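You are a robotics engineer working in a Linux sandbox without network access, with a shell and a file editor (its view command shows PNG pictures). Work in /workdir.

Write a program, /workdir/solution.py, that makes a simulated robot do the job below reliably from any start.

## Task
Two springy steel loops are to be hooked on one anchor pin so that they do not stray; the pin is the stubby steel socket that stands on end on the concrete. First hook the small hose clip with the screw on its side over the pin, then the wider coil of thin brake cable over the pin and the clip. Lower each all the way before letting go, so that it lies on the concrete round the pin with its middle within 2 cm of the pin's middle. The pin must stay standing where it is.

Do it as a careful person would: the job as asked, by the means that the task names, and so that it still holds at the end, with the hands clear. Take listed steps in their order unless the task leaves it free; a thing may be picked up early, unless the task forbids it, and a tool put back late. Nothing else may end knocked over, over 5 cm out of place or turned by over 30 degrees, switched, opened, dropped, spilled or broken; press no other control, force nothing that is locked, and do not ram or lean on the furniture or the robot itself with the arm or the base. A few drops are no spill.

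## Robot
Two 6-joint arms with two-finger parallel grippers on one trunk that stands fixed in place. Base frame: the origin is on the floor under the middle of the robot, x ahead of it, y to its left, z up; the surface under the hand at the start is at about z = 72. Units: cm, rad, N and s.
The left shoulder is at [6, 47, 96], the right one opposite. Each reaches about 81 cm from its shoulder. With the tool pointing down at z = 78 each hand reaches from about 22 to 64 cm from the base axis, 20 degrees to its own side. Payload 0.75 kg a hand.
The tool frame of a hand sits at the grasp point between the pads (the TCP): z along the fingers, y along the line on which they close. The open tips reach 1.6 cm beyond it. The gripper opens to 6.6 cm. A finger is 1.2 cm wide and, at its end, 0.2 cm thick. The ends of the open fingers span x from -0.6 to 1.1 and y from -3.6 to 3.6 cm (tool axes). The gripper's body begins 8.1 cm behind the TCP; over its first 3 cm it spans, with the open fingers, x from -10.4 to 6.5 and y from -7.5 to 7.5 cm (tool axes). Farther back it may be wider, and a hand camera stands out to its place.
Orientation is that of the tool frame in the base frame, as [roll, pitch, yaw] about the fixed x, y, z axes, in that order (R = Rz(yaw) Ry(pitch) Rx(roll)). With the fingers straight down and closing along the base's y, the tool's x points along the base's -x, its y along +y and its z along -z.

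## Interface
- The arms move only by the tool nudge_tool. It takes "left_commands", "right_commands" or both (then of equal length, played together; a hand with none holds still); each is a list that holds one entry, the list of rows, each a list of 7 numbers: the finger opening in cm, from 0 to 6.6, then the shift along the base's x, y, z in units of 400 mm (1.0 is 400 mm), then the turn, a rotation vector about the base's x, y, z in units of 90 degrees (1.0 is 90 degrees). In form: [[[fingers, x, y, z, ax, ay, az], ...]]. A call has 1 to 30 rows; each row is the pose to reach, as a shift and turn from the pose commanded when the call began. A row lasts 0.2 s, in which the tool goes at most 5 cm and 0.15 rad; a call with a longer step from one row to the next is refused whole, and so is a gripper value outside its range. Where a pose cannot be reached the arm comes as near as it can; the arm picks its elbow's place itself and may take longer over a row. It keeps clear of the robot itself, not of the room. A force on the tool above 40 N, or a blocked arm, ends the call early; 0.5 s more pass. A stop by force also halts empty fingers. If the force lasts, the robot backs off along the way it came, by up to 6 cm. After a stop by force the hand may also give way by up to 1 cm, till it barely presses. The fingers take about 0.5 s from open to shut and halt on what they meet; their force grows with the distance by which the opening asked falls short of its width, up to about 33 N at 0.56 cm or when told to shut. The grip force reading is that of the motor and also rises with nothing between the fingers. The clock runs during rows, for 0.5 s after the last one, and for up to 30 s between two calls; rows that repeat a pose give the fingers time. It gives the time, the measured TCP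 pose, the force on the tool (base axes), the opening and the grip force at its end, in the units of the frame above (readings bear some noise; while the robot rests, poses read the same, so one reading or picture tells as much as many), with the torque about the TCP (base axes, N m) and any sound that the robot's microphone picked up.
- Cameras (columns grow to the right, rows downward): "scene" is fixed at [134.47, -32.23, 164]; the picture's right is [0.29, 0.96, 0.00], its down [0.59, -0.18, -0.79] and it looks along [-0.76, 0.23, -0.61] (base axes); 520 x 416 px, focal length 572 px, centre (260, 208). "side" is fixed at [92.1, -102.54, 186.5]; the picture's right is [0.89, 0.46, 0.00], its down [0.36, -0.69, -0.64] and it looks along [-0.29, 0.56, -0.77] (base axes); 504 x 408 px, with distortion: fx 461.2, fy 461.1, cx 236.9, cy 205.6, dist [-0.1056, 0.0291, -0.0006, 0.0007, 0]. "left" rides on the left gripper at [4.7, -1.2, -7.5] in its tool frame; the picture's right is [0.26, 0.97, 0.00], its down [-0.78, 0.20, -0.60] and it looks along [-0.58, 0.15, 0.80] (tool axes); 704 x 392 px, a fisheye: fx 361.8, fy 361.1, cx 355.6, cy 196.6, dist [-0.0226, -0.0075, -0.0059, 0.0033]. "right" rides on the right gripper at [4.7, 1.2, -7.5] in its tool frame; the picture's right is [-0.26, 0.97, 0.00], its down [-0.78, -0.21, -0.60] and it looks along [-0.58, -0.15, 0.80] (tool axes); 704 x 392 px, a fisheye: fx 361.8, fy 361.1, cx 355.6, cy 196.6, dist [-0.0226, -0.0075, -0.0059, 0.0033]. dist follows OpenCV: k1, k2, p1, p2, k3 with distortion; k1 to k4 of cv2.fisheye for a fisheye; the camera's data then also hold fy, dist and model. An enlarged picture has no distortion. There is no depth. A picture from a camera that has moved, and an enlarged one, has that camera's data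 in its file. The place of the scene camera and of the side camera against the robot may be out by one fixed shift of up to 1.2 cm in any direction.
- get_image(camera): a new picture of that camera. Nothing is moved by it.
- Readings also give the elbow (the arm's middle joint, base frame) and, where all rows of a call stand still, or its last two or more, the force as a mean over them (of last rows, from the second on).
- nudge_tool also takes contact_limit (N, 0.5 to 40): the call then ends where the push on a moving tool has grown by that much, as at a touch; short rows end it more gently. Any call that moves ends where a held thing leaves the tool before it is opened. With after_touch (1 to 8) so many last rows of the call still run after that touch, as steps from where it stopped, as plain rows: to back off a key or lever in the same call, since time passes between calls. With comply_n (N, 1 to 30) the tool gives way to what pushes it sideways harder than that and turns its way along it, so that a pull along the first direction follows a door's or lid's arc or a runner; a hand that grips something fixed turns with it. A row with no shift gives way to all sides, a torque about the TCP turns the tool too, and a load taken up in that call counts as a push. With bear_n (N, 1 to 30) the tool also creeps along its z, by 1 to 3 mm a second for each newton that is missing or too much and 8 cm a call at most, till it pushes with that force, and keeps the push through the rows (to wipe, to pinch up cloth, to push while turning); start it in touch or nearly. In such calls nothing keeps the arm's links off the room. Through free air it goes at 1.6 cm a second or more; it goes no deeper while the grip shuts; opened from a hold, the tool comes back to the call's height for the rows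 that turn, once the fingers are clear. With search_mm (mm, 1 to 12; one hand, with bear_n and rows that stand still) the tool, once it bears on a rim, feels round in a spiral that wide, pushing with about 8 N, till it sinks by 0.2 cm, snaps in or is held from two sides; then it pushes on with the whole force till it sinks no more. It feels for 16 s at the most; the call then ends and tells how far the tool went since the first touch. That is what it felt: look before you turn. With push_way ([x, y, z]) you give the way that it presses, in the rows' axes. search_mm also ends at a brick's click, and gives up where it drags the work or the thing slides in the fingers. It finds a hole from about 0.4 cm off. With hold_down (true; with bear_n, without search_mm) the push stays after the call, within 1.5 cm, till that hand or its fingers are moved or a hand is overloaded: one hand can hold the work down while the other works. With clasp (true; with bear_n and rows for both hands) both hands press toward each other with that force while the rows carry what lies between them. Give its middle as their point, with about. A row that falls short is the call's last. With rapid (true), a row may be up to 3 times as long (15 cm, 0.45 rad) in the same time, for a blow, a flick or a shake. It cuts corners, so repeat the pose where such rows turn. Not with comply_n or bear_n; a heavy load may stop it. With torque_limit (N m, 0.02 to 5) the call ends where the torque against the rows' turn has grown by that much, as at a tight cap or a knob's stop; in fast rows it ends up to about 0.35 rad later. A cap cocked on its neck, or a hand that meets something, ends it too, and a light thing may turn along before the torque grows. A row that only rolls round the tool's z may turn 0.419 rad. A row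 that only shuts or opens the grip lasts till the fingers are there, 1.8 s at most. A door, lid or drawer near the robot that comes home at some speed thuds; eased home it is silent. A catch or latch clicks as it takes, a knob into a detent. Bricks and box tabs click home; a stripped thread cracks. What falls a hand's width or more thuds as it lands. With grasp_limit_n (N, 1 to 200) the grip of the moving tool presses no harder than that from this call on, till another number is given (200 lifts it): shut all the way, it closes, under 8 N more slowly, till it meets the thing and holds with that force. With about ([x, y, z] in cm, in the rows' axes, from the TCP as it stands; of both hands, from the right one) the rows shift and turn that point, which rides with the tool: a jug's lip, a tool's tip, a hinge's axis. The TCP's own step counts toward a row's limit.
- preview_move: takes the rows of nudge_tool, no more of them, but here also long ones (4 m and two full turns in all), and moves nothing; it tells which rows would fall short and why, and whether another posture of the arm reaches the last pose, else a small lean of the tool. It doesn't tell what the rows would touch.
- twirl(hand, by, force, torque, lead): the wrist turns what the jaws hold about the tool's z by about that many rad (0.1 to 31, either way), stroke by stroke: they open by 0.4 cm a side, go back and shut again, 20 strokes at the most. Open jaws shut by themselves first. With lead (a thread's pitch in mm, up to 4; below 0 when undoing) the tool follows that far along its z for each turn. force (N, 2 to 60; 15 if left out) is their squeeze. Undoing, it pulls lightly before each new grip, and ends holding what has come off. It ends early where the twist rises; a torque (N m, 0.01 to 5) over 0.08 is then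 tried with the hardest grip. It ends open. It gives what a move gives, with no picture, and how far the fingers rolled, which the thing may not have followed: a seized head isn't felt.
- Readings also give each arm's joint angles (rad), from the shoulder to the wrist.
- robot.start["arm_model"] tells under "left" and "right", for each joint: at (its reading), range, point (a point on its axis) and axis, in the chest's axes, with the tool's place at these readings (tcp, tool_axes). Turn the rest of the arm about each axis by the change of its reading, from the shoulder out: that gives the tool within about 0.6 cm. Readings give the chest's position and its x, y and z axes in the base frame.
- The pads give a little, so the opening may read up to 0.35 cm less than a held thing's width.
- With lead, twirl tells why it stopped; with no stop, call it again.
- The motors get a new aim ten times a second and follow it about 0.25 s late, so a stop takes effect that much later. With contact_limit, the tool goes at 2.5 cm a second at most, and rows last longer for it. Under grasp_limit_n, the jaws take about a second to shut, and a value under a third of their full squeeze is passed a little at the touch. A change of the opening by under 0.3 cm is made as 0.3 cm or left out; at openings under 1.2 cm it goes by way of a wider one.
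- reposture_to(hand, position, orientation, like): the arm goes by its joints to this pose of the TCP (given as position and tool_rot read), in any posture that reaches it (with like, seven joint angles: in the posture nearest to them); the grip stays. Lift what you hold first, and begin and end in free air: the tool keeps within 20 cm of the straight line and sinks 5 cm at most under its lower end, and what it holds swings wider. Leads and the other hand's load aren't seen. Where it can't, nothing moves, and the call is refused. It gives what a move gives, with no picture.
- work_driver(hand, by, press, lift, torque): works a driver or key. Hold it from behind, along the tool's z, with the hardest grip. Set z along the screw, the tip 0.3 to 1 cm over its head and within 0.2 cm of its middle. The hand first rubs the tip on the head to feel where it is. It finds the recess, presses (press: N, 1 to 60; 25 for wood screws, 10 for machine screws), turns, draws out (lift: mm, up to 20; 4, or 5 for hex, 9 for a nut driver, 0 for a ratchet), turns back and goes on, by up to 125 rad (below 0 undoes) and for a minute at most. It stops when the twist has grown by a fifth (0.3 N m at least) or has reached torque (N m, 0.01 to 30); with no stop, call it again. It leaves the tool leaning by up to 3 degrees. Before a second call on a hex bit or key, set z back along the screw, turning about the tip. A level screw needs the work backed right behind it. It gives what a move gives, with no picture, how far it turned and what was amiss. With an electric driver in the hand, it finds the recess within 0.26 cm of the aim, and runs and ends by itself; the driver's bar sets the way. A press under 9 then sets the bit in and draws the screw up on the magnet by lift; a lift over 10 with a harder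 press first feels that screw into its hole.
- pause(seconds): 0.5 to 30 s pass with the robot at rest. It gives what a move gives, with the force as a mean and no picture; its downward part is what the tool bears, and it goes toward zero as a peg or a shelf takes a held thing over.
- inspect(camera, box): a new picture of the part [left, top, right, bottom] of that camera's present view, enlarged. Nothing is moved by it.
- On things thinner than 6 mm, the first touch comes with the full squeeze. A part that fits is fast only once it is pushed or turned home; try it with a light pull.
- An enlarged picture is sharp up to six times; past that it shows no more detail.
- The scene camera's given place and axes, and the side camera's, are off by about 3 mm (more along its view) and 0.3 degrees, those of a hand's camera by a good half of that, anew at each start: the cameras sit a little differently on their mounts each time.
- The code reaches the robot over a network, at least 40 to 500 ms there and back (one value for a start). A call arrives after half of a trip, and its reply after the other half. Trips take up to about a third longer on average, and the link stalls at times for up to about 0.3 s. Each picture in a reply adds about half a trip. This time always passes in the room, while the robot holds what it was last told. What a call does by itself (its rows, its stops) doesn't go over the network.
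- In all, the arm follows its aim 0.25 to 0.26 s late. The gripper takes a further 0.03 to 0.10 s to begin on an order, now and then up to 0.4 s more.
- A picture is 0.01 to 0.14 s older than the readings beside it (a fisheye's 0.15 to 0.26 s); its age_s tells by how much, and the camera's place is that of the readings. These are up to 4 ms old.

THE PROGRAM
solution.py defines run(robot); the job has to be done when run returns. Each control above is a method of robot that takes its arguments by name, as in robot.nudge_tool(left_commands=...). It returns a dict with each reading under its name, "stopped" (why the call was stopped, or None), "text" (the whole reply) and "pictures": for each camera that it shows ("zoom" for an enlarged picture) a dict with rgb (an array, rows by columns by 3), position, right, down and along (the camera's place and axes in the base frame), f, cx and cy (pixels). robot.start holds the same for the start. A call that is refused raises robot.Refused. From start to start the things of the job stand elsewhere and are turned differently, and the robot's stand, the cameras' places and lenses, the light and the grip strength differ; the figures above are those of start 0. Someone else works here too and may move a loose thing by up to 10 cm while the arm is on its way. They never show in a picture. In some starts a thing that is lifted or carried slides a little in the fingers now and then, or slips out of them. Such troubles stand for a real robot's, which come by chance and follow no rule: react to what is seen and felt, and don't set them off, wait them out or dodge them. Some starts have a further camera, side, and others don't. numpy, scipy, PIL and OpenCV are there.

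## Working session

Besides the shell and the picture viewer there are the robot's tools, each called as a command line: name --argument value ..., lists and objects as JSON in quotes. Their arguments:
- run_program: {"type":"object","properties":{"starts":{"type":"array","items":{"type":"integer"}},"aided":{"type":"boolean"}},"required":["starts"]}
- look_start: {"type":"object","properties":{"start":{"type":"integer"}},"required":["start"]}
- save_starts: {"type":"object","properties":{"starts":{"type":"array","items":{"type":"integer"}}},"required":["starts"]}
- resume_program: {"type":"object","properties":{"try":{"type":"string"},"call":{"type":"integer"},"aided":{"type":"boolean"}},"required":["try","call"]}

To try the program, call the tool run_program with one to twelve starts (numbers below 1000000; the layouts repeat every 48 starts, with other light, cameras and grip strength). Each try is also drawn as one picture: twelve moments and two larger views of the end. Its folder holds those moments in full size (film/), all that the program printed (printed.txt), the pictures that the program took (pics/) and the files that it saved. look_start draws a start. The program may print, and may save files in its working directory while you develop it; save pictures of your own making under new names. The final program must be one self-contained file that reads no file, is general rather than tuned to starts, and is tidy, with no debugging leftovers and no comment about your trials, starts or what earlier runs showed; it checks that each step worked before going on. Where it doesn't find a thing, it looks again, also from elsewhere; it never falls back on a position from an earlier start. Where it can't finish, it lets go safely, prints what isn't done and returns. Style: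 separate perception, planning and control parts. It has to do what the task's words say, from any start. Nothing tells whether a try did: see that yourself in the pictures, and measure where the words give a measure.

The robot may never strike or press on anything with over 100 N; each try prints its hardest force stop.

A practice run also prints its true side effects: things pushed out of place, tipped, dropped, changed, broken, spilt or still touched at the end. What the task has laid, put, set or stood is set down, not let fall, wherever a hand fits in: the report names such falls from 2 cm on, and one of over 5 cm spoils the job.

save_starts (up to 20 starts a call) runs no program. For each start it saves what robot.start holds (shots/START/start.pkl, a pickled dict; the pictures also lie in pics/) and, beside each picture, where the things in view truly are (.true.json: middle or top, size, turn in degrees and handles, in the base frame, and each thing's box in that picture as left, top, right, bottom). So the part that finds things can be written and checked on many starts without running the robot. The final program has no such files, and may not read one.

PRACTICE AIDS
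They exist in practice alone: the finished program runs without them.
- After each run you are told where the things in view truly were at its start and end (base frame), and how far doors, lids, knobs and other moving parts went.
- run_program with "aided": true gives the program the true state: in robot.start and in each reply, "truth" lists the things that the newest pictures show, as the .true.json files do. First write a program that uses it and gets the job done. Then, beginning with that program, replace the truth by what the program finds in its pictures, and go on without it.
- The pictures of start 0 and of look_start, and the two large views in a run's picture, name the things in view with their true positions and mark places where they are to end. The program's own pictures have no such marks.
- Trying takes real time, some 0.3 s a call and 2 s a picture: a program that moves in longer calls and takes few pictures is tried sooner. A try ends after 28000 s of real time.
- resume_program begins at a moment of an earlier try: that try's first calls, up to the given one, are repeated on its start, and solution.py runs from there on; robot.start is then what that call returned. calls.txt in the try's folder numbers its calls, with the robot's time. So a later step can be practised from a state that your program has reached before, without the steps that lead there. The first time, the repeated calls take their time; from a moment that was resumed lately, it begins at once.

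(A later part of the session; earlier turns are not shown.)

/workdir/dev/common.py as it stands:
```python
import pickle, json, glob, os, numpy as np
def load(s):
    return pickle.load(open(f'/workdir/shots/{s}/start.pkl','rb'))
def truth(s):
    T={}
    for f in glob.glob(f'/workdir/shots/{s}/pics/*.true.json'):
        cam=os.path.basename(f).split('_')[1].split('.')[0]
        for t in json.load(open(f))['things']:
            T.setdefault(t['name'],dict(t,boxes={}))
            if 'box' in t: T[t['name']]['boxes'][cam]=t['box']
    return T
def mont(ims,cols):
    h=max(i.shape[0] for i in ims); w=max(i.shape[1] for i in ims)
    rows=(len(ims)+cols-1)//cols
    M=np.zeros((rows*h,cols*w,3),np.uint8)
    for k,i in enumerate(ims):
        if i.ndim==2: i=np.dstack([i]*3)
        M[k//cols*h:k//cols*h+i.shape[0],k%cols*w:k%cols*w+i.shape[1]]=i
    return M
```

View /workdir/dev/m1.png

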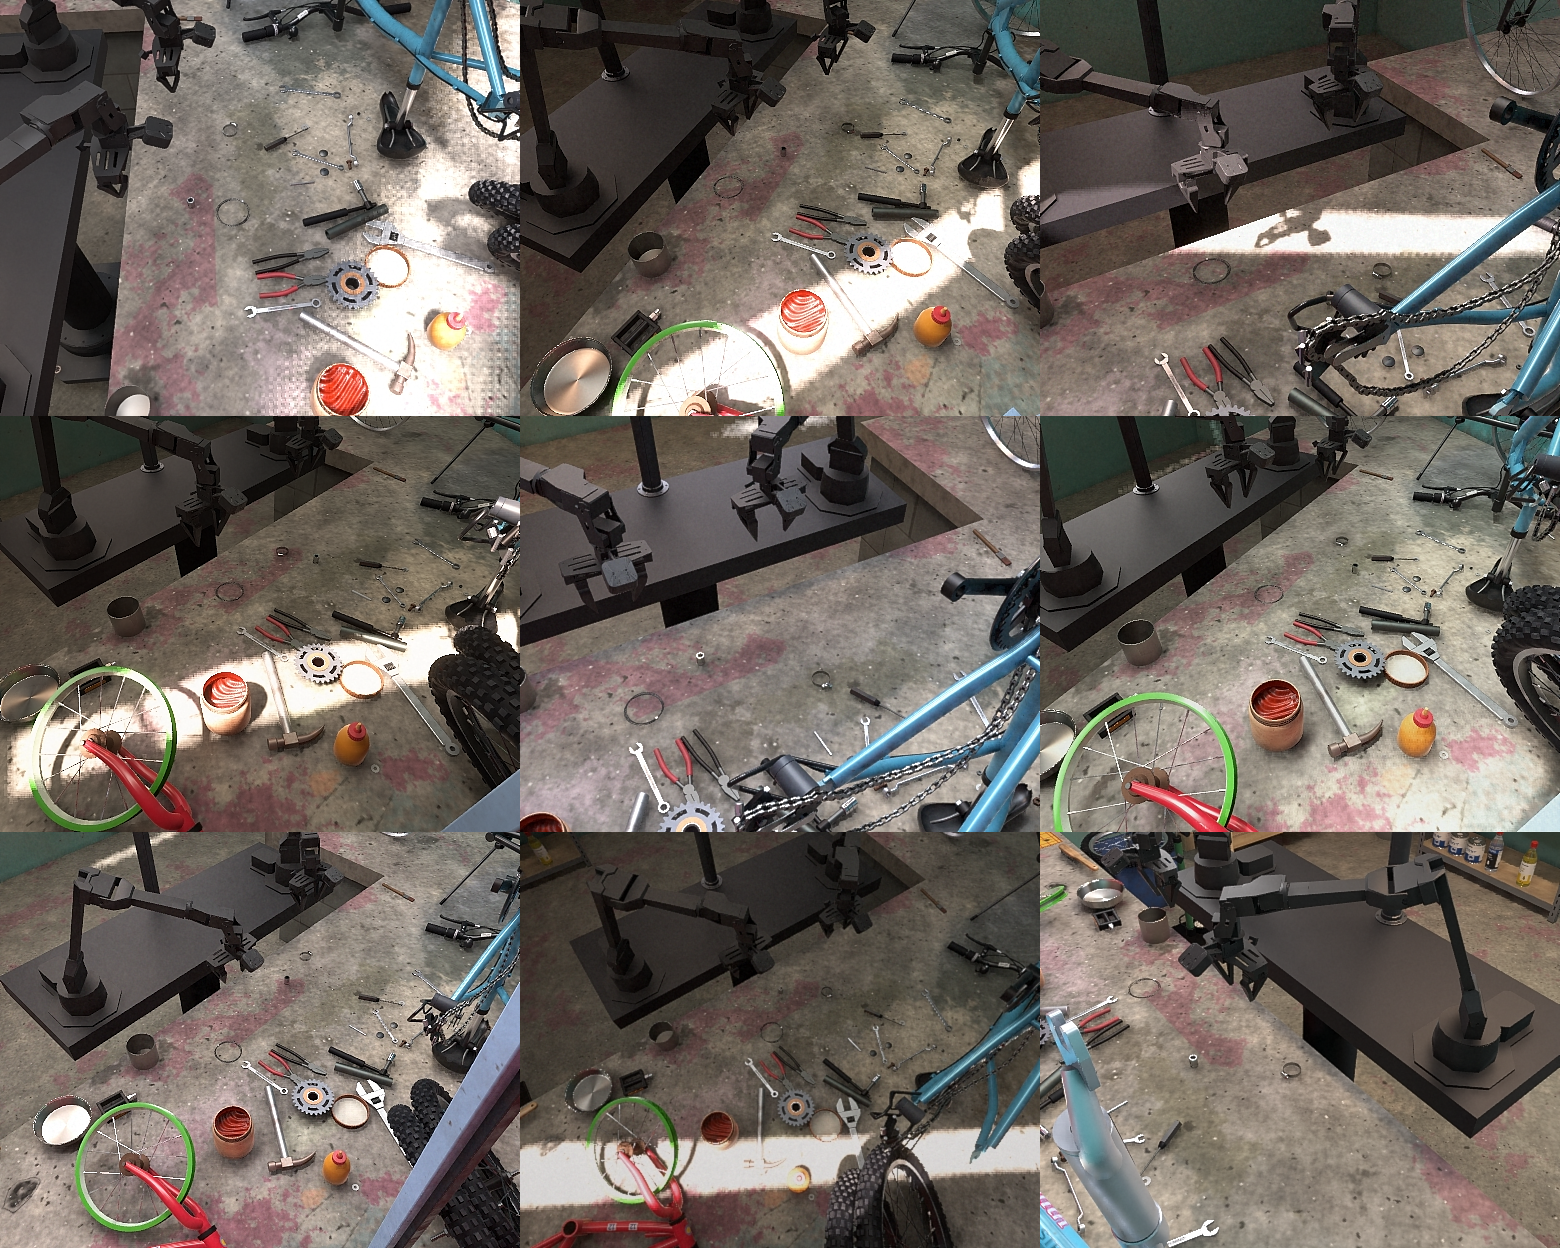

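View /workdir/dev/m2.png

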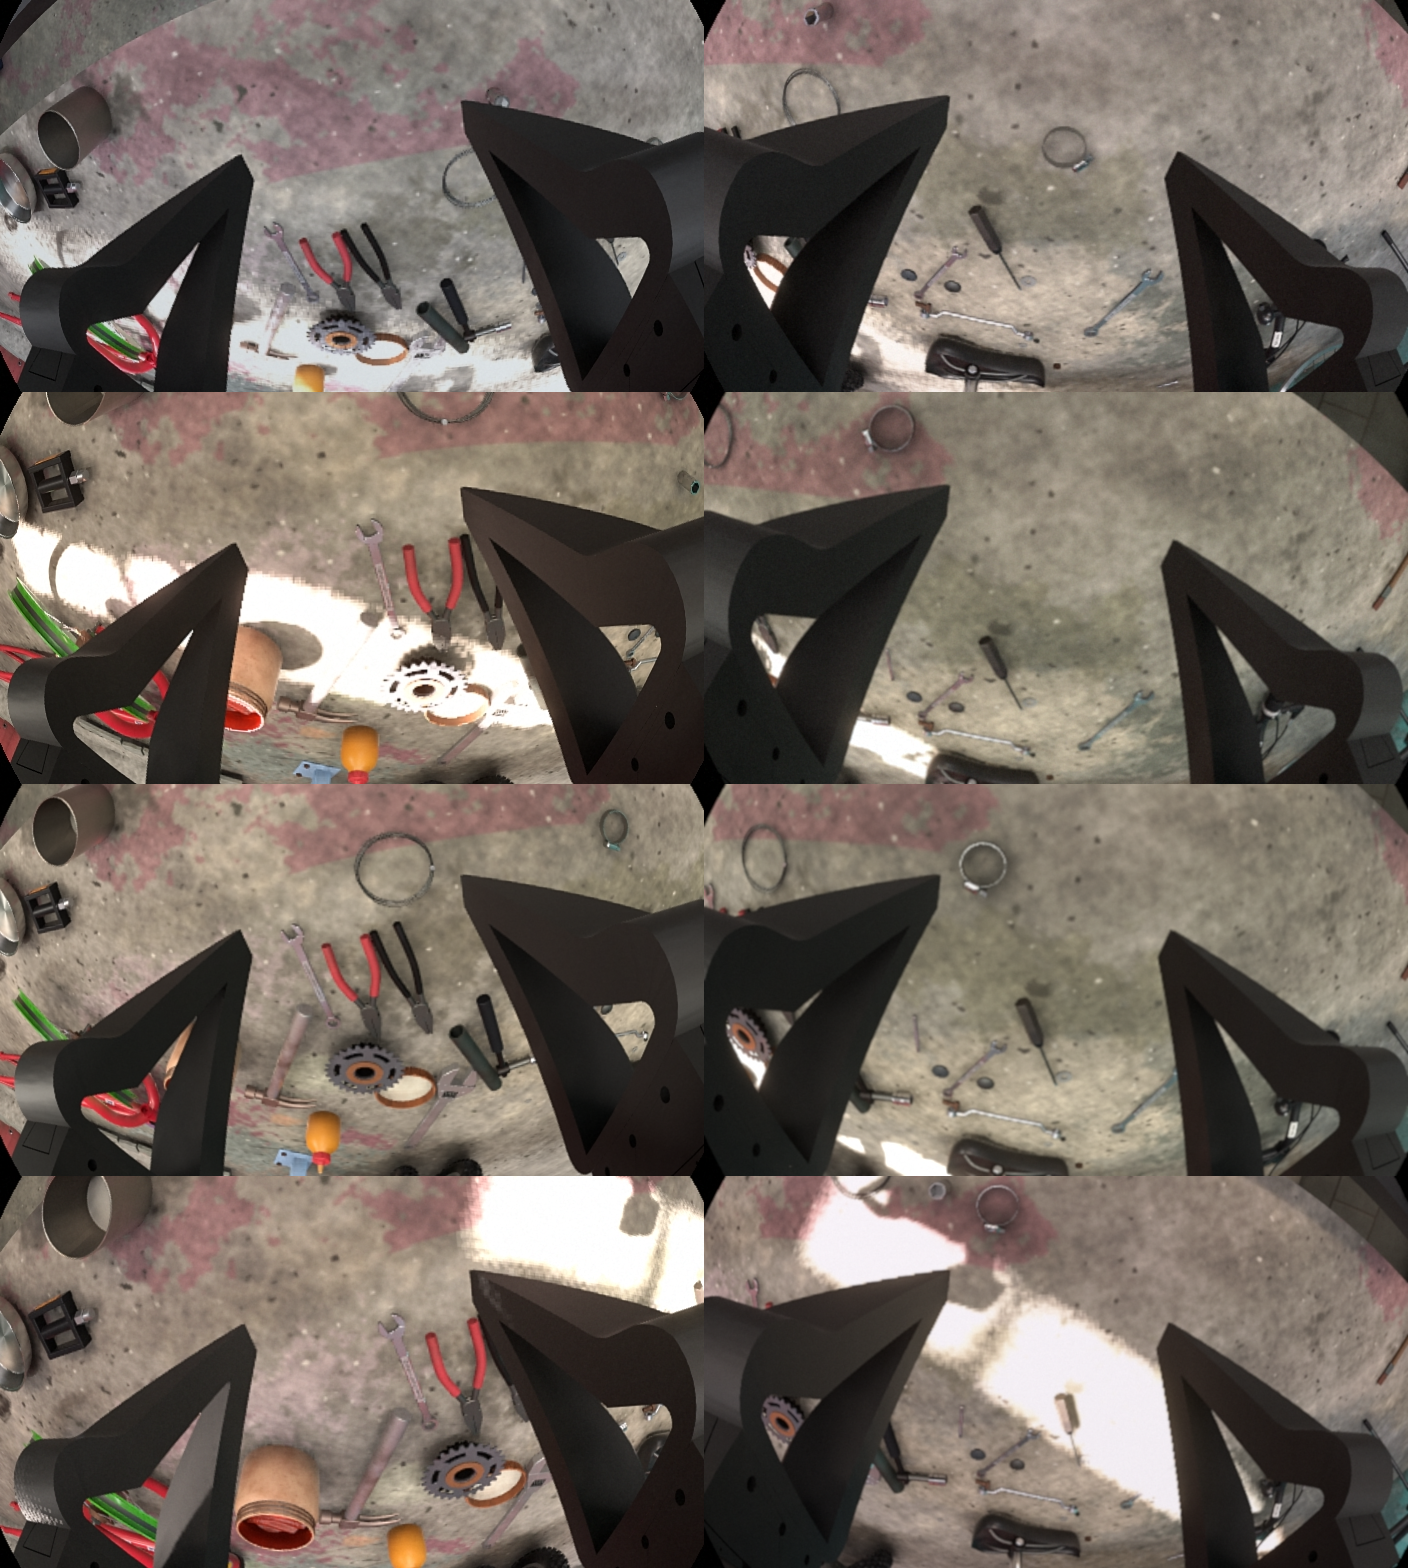

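```bash
cd /workdir/dev; cat >> common.py <<'E'
from scipy.spatial.transform import Rotation as Rot
def project(p,X):
    X=np.asarray(X,float); R=np.array([p['right'],p['down'],p['along']])
    c=(X-np.array(p['position']))@R.T
    x,y,z=c[...,0],c[...,1],c[...,2]
    fy=p.get('fy',p['f'])
    if p.get('model')=='fisheye':
        r=np.hypot(x,y)+1e-12; th=np.arctan2(r,z); k=p['dist']
        td=th*(1+k[0]*th**2+k[1]*th**4+k[2]*th**6+k[3]*th**8)
        u,v=x/r*td,y/r*td
    else:
        u,v=x/z,y/z
        if p.get('model')=='radial':
            k=p['dist']; r2=u*u+v*v; g=1+k[0]*r2+k[1]*r2**2+k[4]*r2**3
            u,v=u*g+2*k[2]*u*v+k[3]*(r2+2*u*u), v*g+k[2]*(r2+2*v*v)+2*k[3]*u*v
    return np.stack([p['cx']+p['f']*u,p['cy']+fy*v],-1)
E
python3 -c "
from common import *
np.set_printoptions(precision=2,suppress=True,linewidth=200)
for s in range(0,14):
    T=truth(s); d=load(s)
    for h in ['left','right']:
        p=d['pictures'][h]; R=Rot.from_euler('xyz',d[h+'_tool_rot']).as_matrix()
        out=[]
        for n in ['hose clip','coiled brake cable','socket','screwdriver']:
            b=T.get(n,{}).get('boxes',{}).get(h)
            if b and b[1]>0 and b[0]>0: out.append(np.array([(b[0]+b[2])/2,(b[1]+b[3])/2])-project(p,T[n]['centre']))
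        print(s,h,R.T@(p['position']-np.array(d[h+'_position'])),R.T@p['along'],p['f'],p['cx'],p['cy'],p['rgb'].shape,np.round(out).tolist())
print()
for s in range(48):
    T=truth(s)
    L=np.array([6,47]);Rr=np.array([6,-47])
    c,k,p=[np.array(T[n]['centre'][:2]) for n in ['hose clip','coiled brake cable','socket']]
    n=np.linalg.norm
    print(s,'clip L%.0f R%.0f coil L%.0f R%.0f pin L%.0f R%.0f  d clip-pin %.1f coil-pin %.1f'%(n(c-L),n(c-Rr),n(k-L),n(k-Rr),n(p-L),n(p-Rr),n(c-p),n(k-p)))
"
```

```text
0 left [ 4.76 -1.27 -7.53] [-0.58  0.15  0.8 ] 361.8 355.6 196.6 (392, 704, 3) [[5.0, -4.0], [3.0, -2.0], [-1.0, -8.0]]
0 right [ 4.72  1.24 -7.53] [-0.58 -0.15  0.8 ] 361.8 355.6 196.6 (392, 704, 3) [[-11.0, -4.0], [-9.0, -0.0]]
1 left [ 4.74 -1.28 -7.54] [-0.58  0.15  0.8 ] 361.8 355.6 196.6 (392, 704, 3) [[11.0, -11.0], [8.0, -11.0], [8.0, -15.0]]
1 right [ 4.71  1.23 -7.54] [-0.58 -0.15  0.8 ] 361.8 355.6 196.6 (392, 704, 3) [[3.0, -1.0], [-4.0, 5.0], [6.0, 6.0], [1.0, 21.0]]
2 left [ 4.73 -1.22 -7.53] [-0.58  0.15  0.8 ] 361.8 355.6 196.6 (392, 704, 3) [[-5.0, -17.0], [-9.0, -27.0]]
2 right [ 4.72  1.23 -7.55] [-0.58 -0.15  0.8 ] 361.8 355.6 196.6 (392, 704, 3) [[-5.0, -22.0], [-14.0, -9.0]]
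3 left [ 4.66 -1.23 -7.55] [-0.58  0.15  0.8 ] 361.8 355.6 196.6 (392, 704, 3) [[-13.0, -15.0], [-17.0, -20.0]]
3 right [ 4.73  1.28 -7.55] [-0.58 -0.15  0.8 ] 361.8 355.6 196.6 (392, 704, 3) [[-3.0, 19.0]]
4 left [ 4.75 -1.27 -7.52] [-0.58  0.15  0.8 ] 361.8 355.6 196.6 (392, 704, 3) [[-19.0, -4.0], [-18.0, -8.0]]
4 right [ 4.72  1.22 -7.56] [-0.58 -0.15  0.8 ] 361.8 355.6 196.6 (392, 704, 3) [[11.0, 15.0]]
5 left [ 4.68 -1.24 -7.53] [-0.58  0.16  0.8 ] 361.8 355.6 196.6 (392, 704, 3) [[-7.0, -13.0], [-14.0, -17.0]]
5 right [ 4.73  1.29 -7.5 ] [-0.58 -0.15  0.8 ] 361.8 355.6 196.6 (392, 704, 3) [[9.0, -3.0]]
6 left [ 4.67 -1.18 -7.52] [-0.58  0.15  0.8 ] 361.8 355.6 196.6 (392, 704, 3) [[11.0, 6.0], [-1.0, -7.0]]
6 right [ 4.72  1.29 -7.54] [-0.58 -0.15  0.8 ] 361.8 355.6 196.6 (392, 704, 3) [[-12.0, -7.0], [-14.0, -4.0]]
7 left [ 4.68 -1.25 -7.52] [-0.58  0.15  0.8 ] 361.8 355.6 196.6 (392, 704, 3) [[1.0, -31.0]]
7 right [ 4.74  1.24 -7.56] [-0.58 -0.15  0.8 ] 361.8 355.6 196.6 (392, 704, 3) [[-12.0, 24.0], [-17.0, -54.0]]
8 left [ 4.74 -1.23 -7.52] [-0.58  0.15  0.8 ] 361.8 355.6 196.6 (392, 704, 3) [[-8.0, 9.0], [-4.0, 9.0], [-8.0, 3.0]]
8 right [ 4.73  1.22 -7.55] [-0.58 -0.15  0.8 ] 361.8 355.6 196.6 (392, 704, 3) [[2.0, -3.0], [-1.0, -8.0]]
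9 left [ 4.69 -1.24 -7.52] [-0.58  0.15  0.8 ] 361.8 355.6 196.6 (392, 704, 3) [[5.0, -5.0], [-12.0, 2.0]]
9 right [ 4.71  1.26 -7.54] [-0.58 -0.15  0.8 ] 361.8 355.6 196.6 (392, 704, 3) [[5.0, 6.0], [4.0, -8.0]]
10 left [ 4.75 -1.24 -7.51] [-0.58  0.15  0.8 ] 361.8 355.6 196.6 (392, 704, 3) [[-17.0, -16.0], [-17.0, -13.0], [-17.0, -21.0]]
10 right [ 4.72  1.21 -7.57] [-0.58 -0.15  0.8 ] 361.8 355.6 196.6 (392, 704, 3) [[5.0, 19.0]]
11 left [ 4.69 -1.25 -7.55] [-0.58  0.15  0.8 ] 361.8 355.6 196.6 (392, 704, 3) [[-5.0, -16.0]]
11 right [ 4.7   1.28 -7.56] [-0.58 -0.15  0.8 ] 361.8 355.6 196.6 (392, 704, 3) [[-15.0, -11.0]]
12 left [ 4.75 -1.26 -7.52] [-0.58  0.15  0.8 ] 361.8 355.6 196.6 (392, 704, 3) [[-8.0, -4.0], [-10.0, -4.0], [-10.0, -10.0]]
12 right [ 4.71  1.24 -7.52] [-0.58 -0.15  0.8 ] 361.8 355.6 196.6 (392, 704, 3) [[-3.0, -4.0], [-4.0, -11.0]]
13 left [ 4.66 -1.19 -7.51] [-0.58  0.15  0.8 ] 361.8 355.6 196.6 (392, 704, 3) [[-12.0, -1.0], [-12.0, -2.0], [-18.0, -6.0]]
13 right [ 4.74  1.26 -7.56] [-0.58 -0.15  0.8 ] 361.8 355.6 196.6 (392, 704, 3) [[-12.0, -55.0]]

0 clip L46 R75 coil L74 R42 pin L59 R71  d clip-pin 12.4 coil-pin 31.1
1 clip L53 R88 coil L69 R66 pin L60 R60  d clip-pin 27.8 coil-pin 10.9
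2 clip L55 R82 coil L71 R38 pin L59 R58  d clip-pin 24.4 coil-pin 20.6
3 clip L58 R87 coil L67 R48 pin L67 R77  d clip-pin 15.2 coil-pin 28.3
4 clip L55 R63 coil L77 R45 pin L61 R73  d clip-pin 12.1 coil-pin 30.8
5 clip L58 R77 coil L81 R43 pin L64 R49  d clip-pin 28.1 coil-pin 17.1
6 clip L47 R80 coil L70 R48 pin L64 R76  d clip-pin 17.5 coil-pin 27.9
7 clip L34 R78 coil L81 R44 pin L47 R66  d clip-pin 16.0 coil-pin 36.2
8 clip L53 R70 coil L75 R51 pin L58 R52  d clip-pin 18.0 coil-pin 17.7
9 clip L37 R72 coil L84 R41 pin L59 R66  d clip-pin 22.6 coil-pin 33.5
10 clip L47 R72 coil L88 R37 pin L60 R67  d clip-pin 13.2 coil-pin 39.6
11 clip L43 R64 coil L73 R42 pin L66 R51  d clip-pin 23.1 coil-pin 10.6
12 clip L55 R83 coil L70 R49 pin L62 R69  d clip-pin 15.7 coil-pin 20.8
13 clip L53 R60 coil L65 R45 pin L57 R55  d clip-pin 6.1 coil-pin 10.3
14 clip L42 R74 coil L66 R42 pin L63 R67  d clip-pin 20.9 coil-pin 25.4
15 clip L40 R71 coil L75 R36 pin L52 R63  d clip-pin 12.9 coil-pin 30.2
16 clip L46 R66 coil L79 R57 pin L71 R64  d clip-pin 25.2 coil-pin 10.9
17 clip L40 R74 coil L67 R50 pin L74 R64  d clip-pin 34.1 coil-pin 16.1
18 clip L58 R81 coil L79 R39 pin L59 R53  d clip-pin 27.9 coil-pin 21.9
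19 clip L63 R69 coil L81 R43 pin L62 R59  d clip-pin 9.8 coil-pin 23.0
20 clip L49 R65 coil L63 R56 pin L68 R71  d clip-pin 21.0 coil-pin 16.7
21 clip L34 R76 coil L65 R54 pin L63 R73  d clip-pin 29.5 coil-pin 19.2
22 clip L57 R67 coil L65 R56 pin L69 R71  d clip-pin 12.9 coil-pin 14.9
23 clip L44 R68 coil L75 R37 pin L62 R54  d clip-pin 19.5 coil-pin 19.3
24 clip L60 R83 coil L67 R63 pin L53 R62  d clip-pin 22.2 coil-pin 14.8
25 clip L51 R78 coil L69 R56 pin L47 R68  d clip-pin 11.7 coil-pin 23.3
26 clip L33 R75 coil L70 R53 pin L67 R69  d clip-pin 33.8 coil-pin 16.6
27 clip L42 R73 coil L66 R56 pin L47 R66  d clip-pin 7.6 coil-pin 19.2
28 clip L38 R74 coil L72 R38 pin L50 R69  d clip-pin 12.2 coil-pin 32.8
29 clip L56 R64 coil L62 R51 pin L64 R72  d clip-pin 11.4 coil-pin 21.3
30 clip L55 R73 coil L64 R58 pin L46 R64  d clip-pin 15.0 coil-pin 18.1
31 clip L45 R62 coil L82 R44 pin L67 R65  d clip-pin 23.4 coil-pin 25.3
32 clip L62 R76 coil L72 R45 pin L69 R67  d clip-pin 11.7 coil-pin 22.4
33 clip L54 R80 coil L80 R38 pin L50 R60  d clip-pin 22.0 coil-pin 32.1
34 clip L48 R66 coil L83 R43 pin L74 R63  d clip-pin 26.0 coil-pin 22.7
35 clip L58 R84 coil L75 R39 pin L61 R72  d clip-pin 12.9 coil-pin 34.2
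36 clip L40 R85 coil L76 R49 pin L65 R72  d clip-pin 27.7 coil-pin 25.5
37 clip L65 R75 coil L65 R47 pin L70 R67  d clip-pin 9.6 coil-pin 22.4
38 clip L43 R71 coil L74 R39 pin L63 R56  d clip-pin 22.1 coil-pin 17.8
39 clip L53 R69 coil L64 R47 pin L67 R65  d clip-pin 14.3 coil-pin 19.0
40 clip L64 R78 coil L66 R51 pin L51 R63  d clip-pin 20.6 coil-pin 16.1
41 clip L40 R68 coil L55 R54 pin L48 R65  d clip-pin 8.1 coil-pin 11.4
42 clip L63 R76 coil L79 R52 pin L64 R70  d clip-pin 6.2 coil-pin 23.8
43 clip L65 R67 coil L75 R47 pin L55 R62  d clip-pin 12.0 coil-pin 22.9
44 clip L45 R61 coil L84 R39 pin L54 R58  d clip-pin 9.6 coil-pin 32.2
45 clip L43 R83 coil L59 R51 pin L70 R70  d clip-pin 30.5 coil-pin 23.8
46 clip L44 R76 coil L65 R54 pin L49 R62  d clip-pin 14.4 coil-pin 15.8
47 clip L51 R82 coil L78 R40 pin L69 R65  d clip-pin 24.6 coil-pin 26.0
```

```bash
cd /workdir; cat > dev/exp_head.py <<'E'
import numpy as np, pickle, time
from scipy.spatial.transform import Rotation as Rot
np.set_printoptions(precision=2,suppress=True,linewidth=200)
DOWN=np.diag([-1.,1,-1])
def tool(yaw,tilt):
    return Rot.from_euler('z',yaw).as_matrix()@Rot.from_euler('y',-tilt).as_matrix()@DOWN
class H:
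    def __init__(s,robot):
        s.r=robot; s.last=robot.start; s.log=[]; s.T={}; s.note(robot.start,'start'); s.w={h:robot.start[h+'_width'] for h in ('left','right')}
    def note(s,rep,tag):
        if 'left_position' in rep: s.last=rep
        for t in rep.get('truth',[]) or []:
            if 'centre' in t: s.T[t['name']]=t
        s.log.append((tag,{k:v for k,v in rep.items()}))
        return rep
    def pos(s,h): return np.array(s.last[h+'_position'])
    def rot(s,h): return Rot.from_euler('xyz',s.last[h+'_tool_rot']).as_matrix()
    def move(s,h,p=None,R=None,w=None,step=2.5,hold=1,tag='',d=None,**kw):
        if d is None: d=np.zeros(3) if p is None else np.array(p)-s.pos(h)
        d=np.array(d,float)
        rv=np.zeros(3) if R is None else Rot.from_matrix(R@s.rot(h).T).as_rotvec()
        if w is not None: s.w[h]=w
        n=int(max(1,np.ceil(np.linalg.norm(d)/step),np.ceil(np.linalg.norm(rv)/0.12)))
        n=min(n,30-hold)
        rows=[[s.w[h],*(d*k/n/40),*(rv*k/n/(np.pi/2))] for k in range(1,n+1)]
        rows+= [rows[-1]]*hold
        t=time.time()
        rep=s.note(s.r.nudge_tool(**{h+'_commands':[[list(map(float,r)) for r in rows]]},**kw),tag)
        e='' if p is None else s.pos(h)-p
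        er='' if R is None else np.degrees(Rot.from_matrix(s.rot(h)@R.T).as_rotvec())
        print(len(s.log)-1,tag,'t',rep['t'],'pos',s.pos(h),'err',e,er,'F',rep[h+'_wrist_force'],'w',rep[h+'_width'],rep[h+'_gripper_force'],rep['stopped'],list(rep['pictures']),'%.1fs'%(time.time()-t))
        return rep
    def save(s,name='log.pkl'):
        pickle.dump(s.log,open(name,'wb'))
E
cat dev/exp_head.py > solution.py; cat >> solution.py <<'E'
def run(robot):
    s=H(robot)
    print(robot.start.keys()); print(robot.start['truth'][:2])
    c=np.array(s.T['hose clip']['centre']); p=np.array(s.T['socket']['centre'])
    h='left'
    R=tool(0,0)
    r=s.move(h,[c[0],c[1],85],R,tag='above'); print(r['text'])
    s.move(h,[c[0],c[1],85],R,tag='above2')
    s.move(h,[c[0],c[1],78],R,tag='low')
    s.move(h,[c[0],c[1],78],R,tag='low2')
    r=s.note(robot.get_image(camera='left'),'img'); print(r.keys(), r['text'])
    r=s.note(robot.inspect(camera='left',box=[250,20,460,230]),'zoom'); print(r.keys(), r['text'], {k:(v if k!='rgb' else v.shape) for k,v in r['pictures']['zoom'].items()})
    s.move(h,[p[0]-2,p[1]+2,80],R,tag='pin')
    r=s.note(robot.inspect(camera='left',box=[250,20,460,230]),'zoom')
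    r=s.note(robot.inspect(camera='scene',box=[300,220,386,290]),'zoom'); print({k:(v if k!='rgb' else v.shape) for k,v in r['pictures']['zoom'].items()})
    s.move(h,[c[0],c[1],78],R,tag='low')
    s.move(h,[c[0],c[1],75],R,tag='low',step=1)
    for k in range(7):
        s.move(h,d=[0,0,-0.4],tag='down')
    s.move(h,w=0,tag='shut',hold=4,grasp_limit_n=10)
    s.move(h,d=[0,0,4],tag='up',step=1)
    s.move(h,d=[0,0,-3.5],tag='dn',step=1)
    s.move(h,w=6.6,tag='open',hold=4)
    s.move(h,d=[0,0,8],tag='up',step=1)
    k=np.array(s.T['coiled brake cable']['centre'])
    h='right'
    s.move(h,[k[0],k[1]+4.2,80],R,w=2.5,tag='coil')
    s.move(h,[k[0],k[1]+4.2,77],R,tag='coil')
    r=s.note(robot.inspect(camera='right',box=[100,0,460,260]),'zoom')
    s.save()
E
```

```text
(no output)
```

run_program --starts '[0]' --aided true

```text
start 0: the program ran to its end; ended at 38 s after 26 calls; force stops 0; side effects: none; picture: runs/004_start0/film.png
truly, at the start (base frame, cm): hose clip middle [42.7, 18.5, 72.6], turned 149.0 degrees; concrete work stage top [60.0, 7.0, 72.0], turned -90.0 degrees; coiled brake cable middle [38.3, -19.8, 72.2], turned 21.0 degrees; socket middle [50.4, 8.8, 73.4], turned -90.0 degrees; pliers handle middle [62.7, -21.4, 72.5], turned to 0.0 degrees (shut 0.0, open 28.0); black pliers middle [62.5, -22.5, 72.5], turned 10.0 degrees; pliers handle middle [61.8, -27.0, 72.6], turned to 0.0 degrees (shut 0.0, open 28.0); red pliers middle [62.3, -29.2, 72.6], turned 2.0 degrees; 13 mm spanner middle [59.1, -34.0, 72.3], turned -177.0 degrees; steel pin middle [67.9, 0.1, 72.3], turned -177.0 degrees; screwdriver middle [65.8, 16.0, 72.8], turned -152.0 degrees; open tin middle [28.0, -54.0, 75.7], turned -90.0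 degrees
truly, at the end (base frame, cm): hose clip middle [37.2, 26.3, 72.6], turned -166.0 degrees; concrete work stage top [60.0, 7.0, 72.0], turned -90.0 degrees; coiled brake cable middle [38.3, -19.8, 72.2], turned 21.0 degrees; socket middle [50.4, 8.8, 73.4], turned -90.0 degrees; screwdriver middle [65.8, 16.0, 72.8], turned -152.0 degrees; pliers handle middle [62.7, -21.4, 72.5], turned to 0.0 degrees (shut 0.0, open 28.0); black pliers middle [62.5, -22.5, 72.5], turned 10.0 degrees; pliers handle middle [61.8, -27.0, 72.6], turned to 0.0 degrees (shut 0.0, open 28.0); 13 mm spanner middle [59.1, -34.0, 72.3], turned -177.0 degrees; red pliers middle [62.3, -29.2, 72.6], turned 2.0 degrees; 22 mm washer middle [71.2, 20.4, 72.1], turned -90.0 degrees; steel pin middle [67.9, 0.1, 72.3], turned -177.0 degrees; 10 mm spanner middle [73.0, 7.8, 72.3], turned 152.0 degrees; crank dust cap middle [75.0, 10.0, 72.4], turned -90.0 degrees; crank dust cap middle [74.2, 3.4, 72.4], turned -90.0 degrees; 15 mm spanner middle [74.6, 34.7, 72.4], turned 165.0 degrees
truly, parts that move: pliers handle turns from 0 (shut) to 28 (open) degrees: 0 at the start, 0 to 0 on the way, 0 at the end; pliers handle turns from 0 (shut) to 28 (open) degrees: 0 at the start, 0 to 0 on the way, 0 at the end
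] w 6.6 0.1 None [] 2.0s
4 low2 t 6.4 pos [42.78 18.59 77.98] err [ 0.08  0.09 -0.02] [ 0.09 -0.17 -0.09] F [2.2, -2.0, 4.6] w 6.6 0.1 None [] 2.3s
dict_keys(['stopped', 'text', 'taken', 'truth', 'pictures']) taken
dict_keys(['stopped', 'text', '2.95 times; it has an f, cx and cy of its own', 'truth', 'pictures']) 2.95 times; it has an f, cx and cy of its own {'position': array([37.98, 17.35, 85.47]), 'right': array([-0.25,  0.97,  0.  ]), 'down': array([0.77, 0.2 , 0.6 ]), 'along': array([ 0.58,  0.15, -0.8 ]), 'f': 1068.3, 'cx': 354.0, 'cy': 597.7, 'age_s': 0.164, 'rgb': (704, 704, 3)}
7 pin t 8.7 pos [48.01 11.14 79.41] err [-0.39  0.34 -0.59] [0.49 0.52 0.03] F [-19.8, 17.2, 2.1] w 6.6 0.0 None [] 2.4s
{'position': array([134.47, -32.23, 164.  ]), 'right': array([0.29, 0.96, 0.  ]), 'down': array([ 0.59, -0.18, -0.79]), 'along': array([-0.76,  0.23, -0.61]), 'f': 3396.2, 'cx': -233.3, 'cy': -71.3, 'age_s': 0.029, 'rgb': (416, 520, 3)}
10 low t 11.0 pos [42.31 18.49 76.57] err [-0.39 -0.01 -1.43] [1.   1.72 0.25] F [14.8, -12.8, -7.2] w 6.6 0.0 None [] 2.4s
11 low t 12.3 pos [42.96 18.22 76.07] err [ 0.26 -0.28  1.07] [-0.72 -1.09 -0.33] F [9.1, -6.6, -0.6] w 6.6 0.1 None [] 2.4s
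12 down t 13.4 pos [43.05 18.22 76.02] err   F [6.3, -5.7, 1.8] w 6.6 0.0 None [] 1.4s
13 down t 14.5 pos [43.15 18.14 76.01] err   F [4.2, -4.6, 3.8] w 6.6 0.0 None [] 1.5s
14 down t 15.6 pos [43.18 18.14 75.75] err   F [-0.7, -0.3, 4.8] w 6.6 0.0 None [] 1.8s
15 down t 16.7 pos [43.13 18.17 75.32] err   F [-1.1, 0.0, 6.5] w 6.6 0.2 None [] 1.6s
16 down t 17.9 pos [43.24 18.1  75.  ] err   F [3.5, -3.0, 4.5] w 6.6 0.1 None [] 2.2s
17 down t 19.0 pos [43.14 18.16 74.57] err   F [-0.6, -1.3, 5.4] w 6.6 0.0 None [] 1.5s
18 down t 20.1 pos [43.13 18.18 74.19] err   F [1.3, -0.4, 5.0] w 6.6 0.1 None [] 1.6s
19 shut t 25.8 pos [43.15 18.26 74.03] err   F [0.1, 0.5, 4.1] w 0.0 0.2 None [] 7.3s
20 up t 27.5 pos [42.65 18.67 76.18] err   F [8.2, -6.7, -9.5] w 0.0 0.1 None [] 2.8s
21 dn t 29.2 pos [43.14 18.3  74.59] err   F [-1.9, 2.3, 5.7] w 0.0 0.1 None [] 2.6s
22 open t 31.8 pos [43.14 18.29 74.58] err   F [3.2, -3.1, -0.2] w 6.6 0.0 None [] 3.2s
23 up t 34.2 pos [42.69 18.67 80.38] err   F [-1.6, 1.6, -9.3] w 6.6 0.1 None [] 4.2s
24 coil t 36.5 pos [ 38.25 -15.64  80.54] err [-0.05 -0.04  0.54] [ 0.21 -0.52 -0.09] F [2.4, 1.9, 6.1] w 2.48 0.1 None [] 3.4s
25 coil t 37.9 pos [ 38.2  -15.61  77.17] err [-0.1  -0.01  0.17] [ 0.43 -0.4  -0.2 ] F [4.5, 3.3, 5.7] w 2.48 0.1 None [] 2.1s
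```

```bash
cd /workdir; ls runs/004_start0 runs/004_start0/pics; head -c 2500 runs/004_start0/printed.txt; cat runs/004_start0/calls.txt | head -8; ls
```

```text
runs/004_start0:
calls.txt
film
film.png
log.pkl
pics
printed.txt
solution.py

runs/004_start0/pics:
000_left.json
000_left.png
000_right.json
000_right.png
000_scene.json
000_scene.png
000_side.json
000_side.png
006_left.json
006_left.png
007_zoom.json
007_zoom.png
009_zoom.json
009_zoom.png
010_zoom.json
010_zoom.png
032_zoom.json
032_zoom.png
dict_keys(['stopped', 'text', 't', 'left_position', 'left_tool_rot', 'left_wrist_force', 'left_ft_torque', 'left_width', 'left_gripper_force', 'left_joint angles', 'left_elbow', 'right_position', 'right_tool_rot', 'right_wrist_force', 'right_ft_torque', 'right_width', 'right_gripper_force', 'right_joint angles', 'right_elbow', 'chest position', 'chest axes', 'truth', 'pictures', 'arm_model'])
[{'name': 'hose clip', 'centre': [42.7, 18.5, 72.6], 'size': [4.2, 4.9, 1.2], 'yaw': 149.0, 'tilt': 0, 'foot_top_z': [72.0, 73.2]}, {'name': 'concrete work stage', 'top': [60.0, 7.0, 72.0], 'size': [116.0, 72.0], 'yaw': -90.0}]
1 above t 2.5 pos [42.28 18.77 85.18] err [-0.42  0.27  0.18] [-0.09  0.23 -0.03] F [-13.9, 8.4, 1.7] w 6.6 0.0 None [] 2.6s
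t: 2.5
left_position: [42.28, 18.77, 85.18]
left_tool_rot: [-3.14, -0.004, 3.141]
left_wrist_force: [-13.9, 8.4, 1.7]
left_ft_torque: [0.35, 0.31, -0.02]
left_width: 6.6
left_gripper_force: 0.0
left_joint angles: [0.66, 0.501, 0.0, 1.567, 0.003, 1.075, 0.656]
left_elbow: [21.5, 35.02, 119.52]
right_position: [38.51, -16.18, 95.94]
right_tool_rot: [-3.133, -0.009, 3.141]
right_wrist_force: [-0.4, -0.4, -0.9]
right_ft_torque: [0.14, -0.19, 0.0]
right_width: 6.6
right_gripper_force: 0.0
right_joint angles: [0.759, 0.344, 0.0, 1.438, 0.0, 1.372, 0.757]
right_elbow: [17.4, -36.23, 122.22]
left joints allow a turn about the tool's z of: [3.665, -2.269]
chest position: [0.01, -0.01, 96.01]
chest axes: [[1.0, 0.0, 0.0], [0.0, 1.0, 0.0], [0.0, 0.0, 1.0]]
2 above2 t 3.6 pos [42.74 18.44 85.03] err [ 0.04 -0.06  0.03] [-0.26 -0.11  0.03] F [-14.1, 9.8, 0.5] w 6.6 0.1 None [] 1.2s
3 low t 5.2 pos [43.08 18.24 78.45] err [ 0.38 -0.26  0.45] [-0.49 -0.69 -0.09] F [3.7, -2.6, 5.9] w 6.6 0.1 None [] 2.0s
4 low2 t 6.4 pos [42.78 18.59 77.98] err [ 0.08  0.09 -0.02] [ 0.09 -0.17 -0.09] F [2.2, -2.0, 4.6] w 6.6 0.1 None [] 2.3s
dict_keys(['stopped', 'text', 'taken', 'truth', 'pictures']) taken
dict_keys(['stopped', 'text', '2.95 times; it has an f, cx and cy of its own', 'truth', 'pictures']) 2.95 times; it has an f, cx and cy of its own {'position': array([37.98, 17.35, 85.47]), 'right': array([-0.25,  0.97,  0.  ]), 'down': array([0.77, 0.2 , 0.6 ]), 'along': array([ 0.58,  0.15, -0.8 ]), 'f': 1068.3, 'cx': 354.0, 'cy': 597.7, 'age_s': 0.164, 'rgb': (704, 704, 3)}
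7 pin t 8.7 pos [48.01 11.14 79.41] err [-0.39  0.34 -0.59] [0.49 0.52 0.03] F [-19.8, 17.2, 2.1] w 6.6 0.0 None [] 2.4s
{'position': array([134.47, -32.23, 164.  ]), 'right': a1 2.5 s nudge_tool
2 3.6 s nudge_tool
3 5.2 s nudge_tool
4 6.4 s nudge_tool
5 6.5 s get_image
6 6.9 s inspect
7 8.7 s nudge_tool
8 8.9 s inspect
dev
pics
runs
shots
solution.py
start0
```

View /workdir/runs/004_start0/film.png

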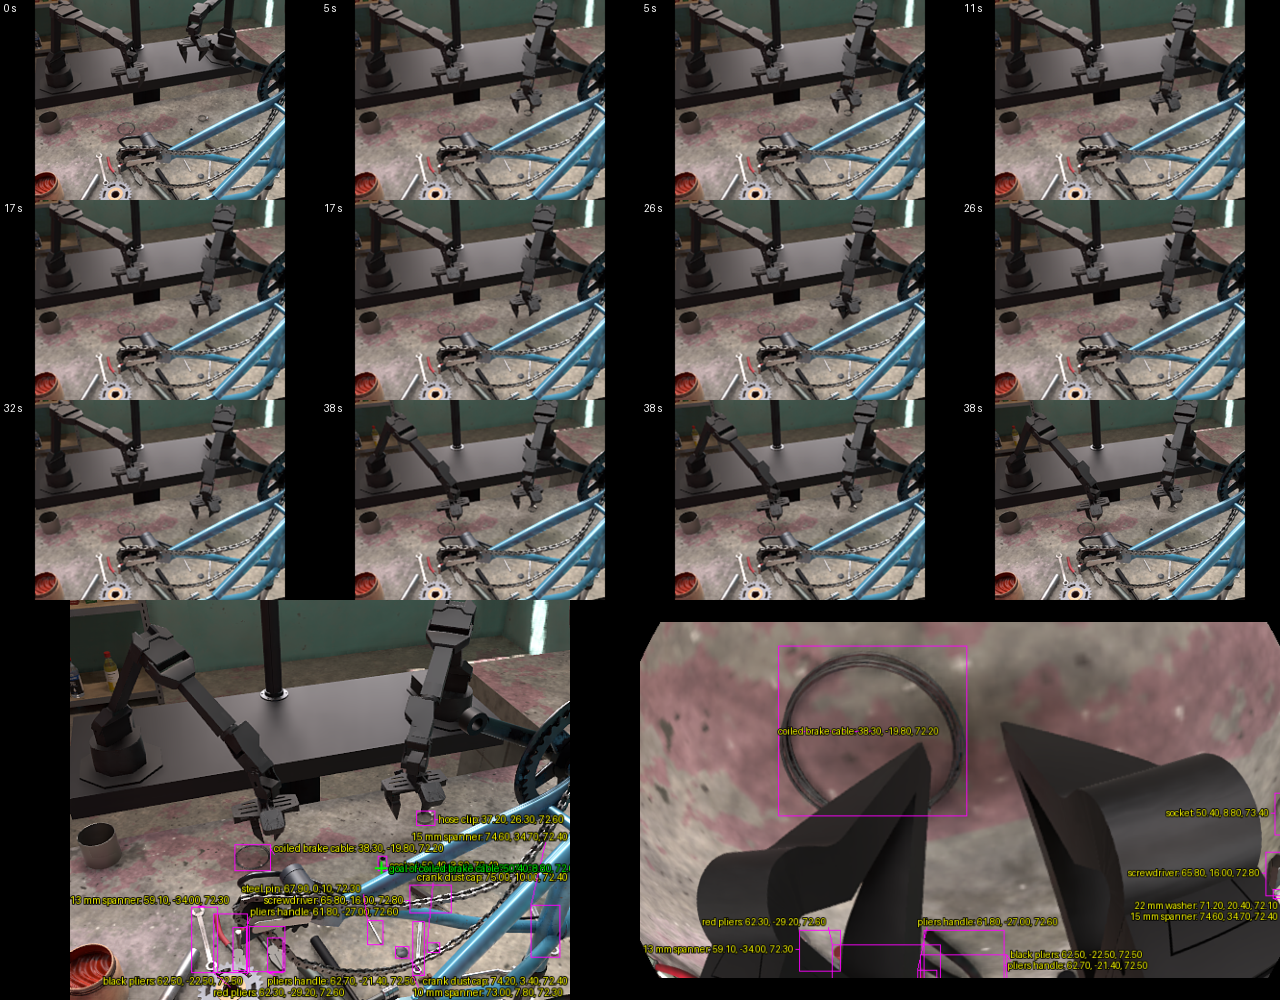

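```bash
cd /workdir/dev; python3 -c "
from common import *
import cv2
P='../runs/004_start0/pics/'
ims=[cv2.imread(P+n+'.png') for n in ['006_left','009_zoom','010_zoom','032_zoom']]
cv2.imwrite('m1.png',mont(ims,2))
"; cat ../runs/004_start0/pics/009_zoom.json
```

```text
{"position": [43.34, 9.86, 86.99], "right": [-0.2553, 0.9668, 0.0122], "down": [0.7812, 0.1988, 0.5918], "along": [0.5697, 0.1606, -0.806], "f": 1068.3, "cx": 354.0, "cy": 597.7, "age_s": 0.178}
```

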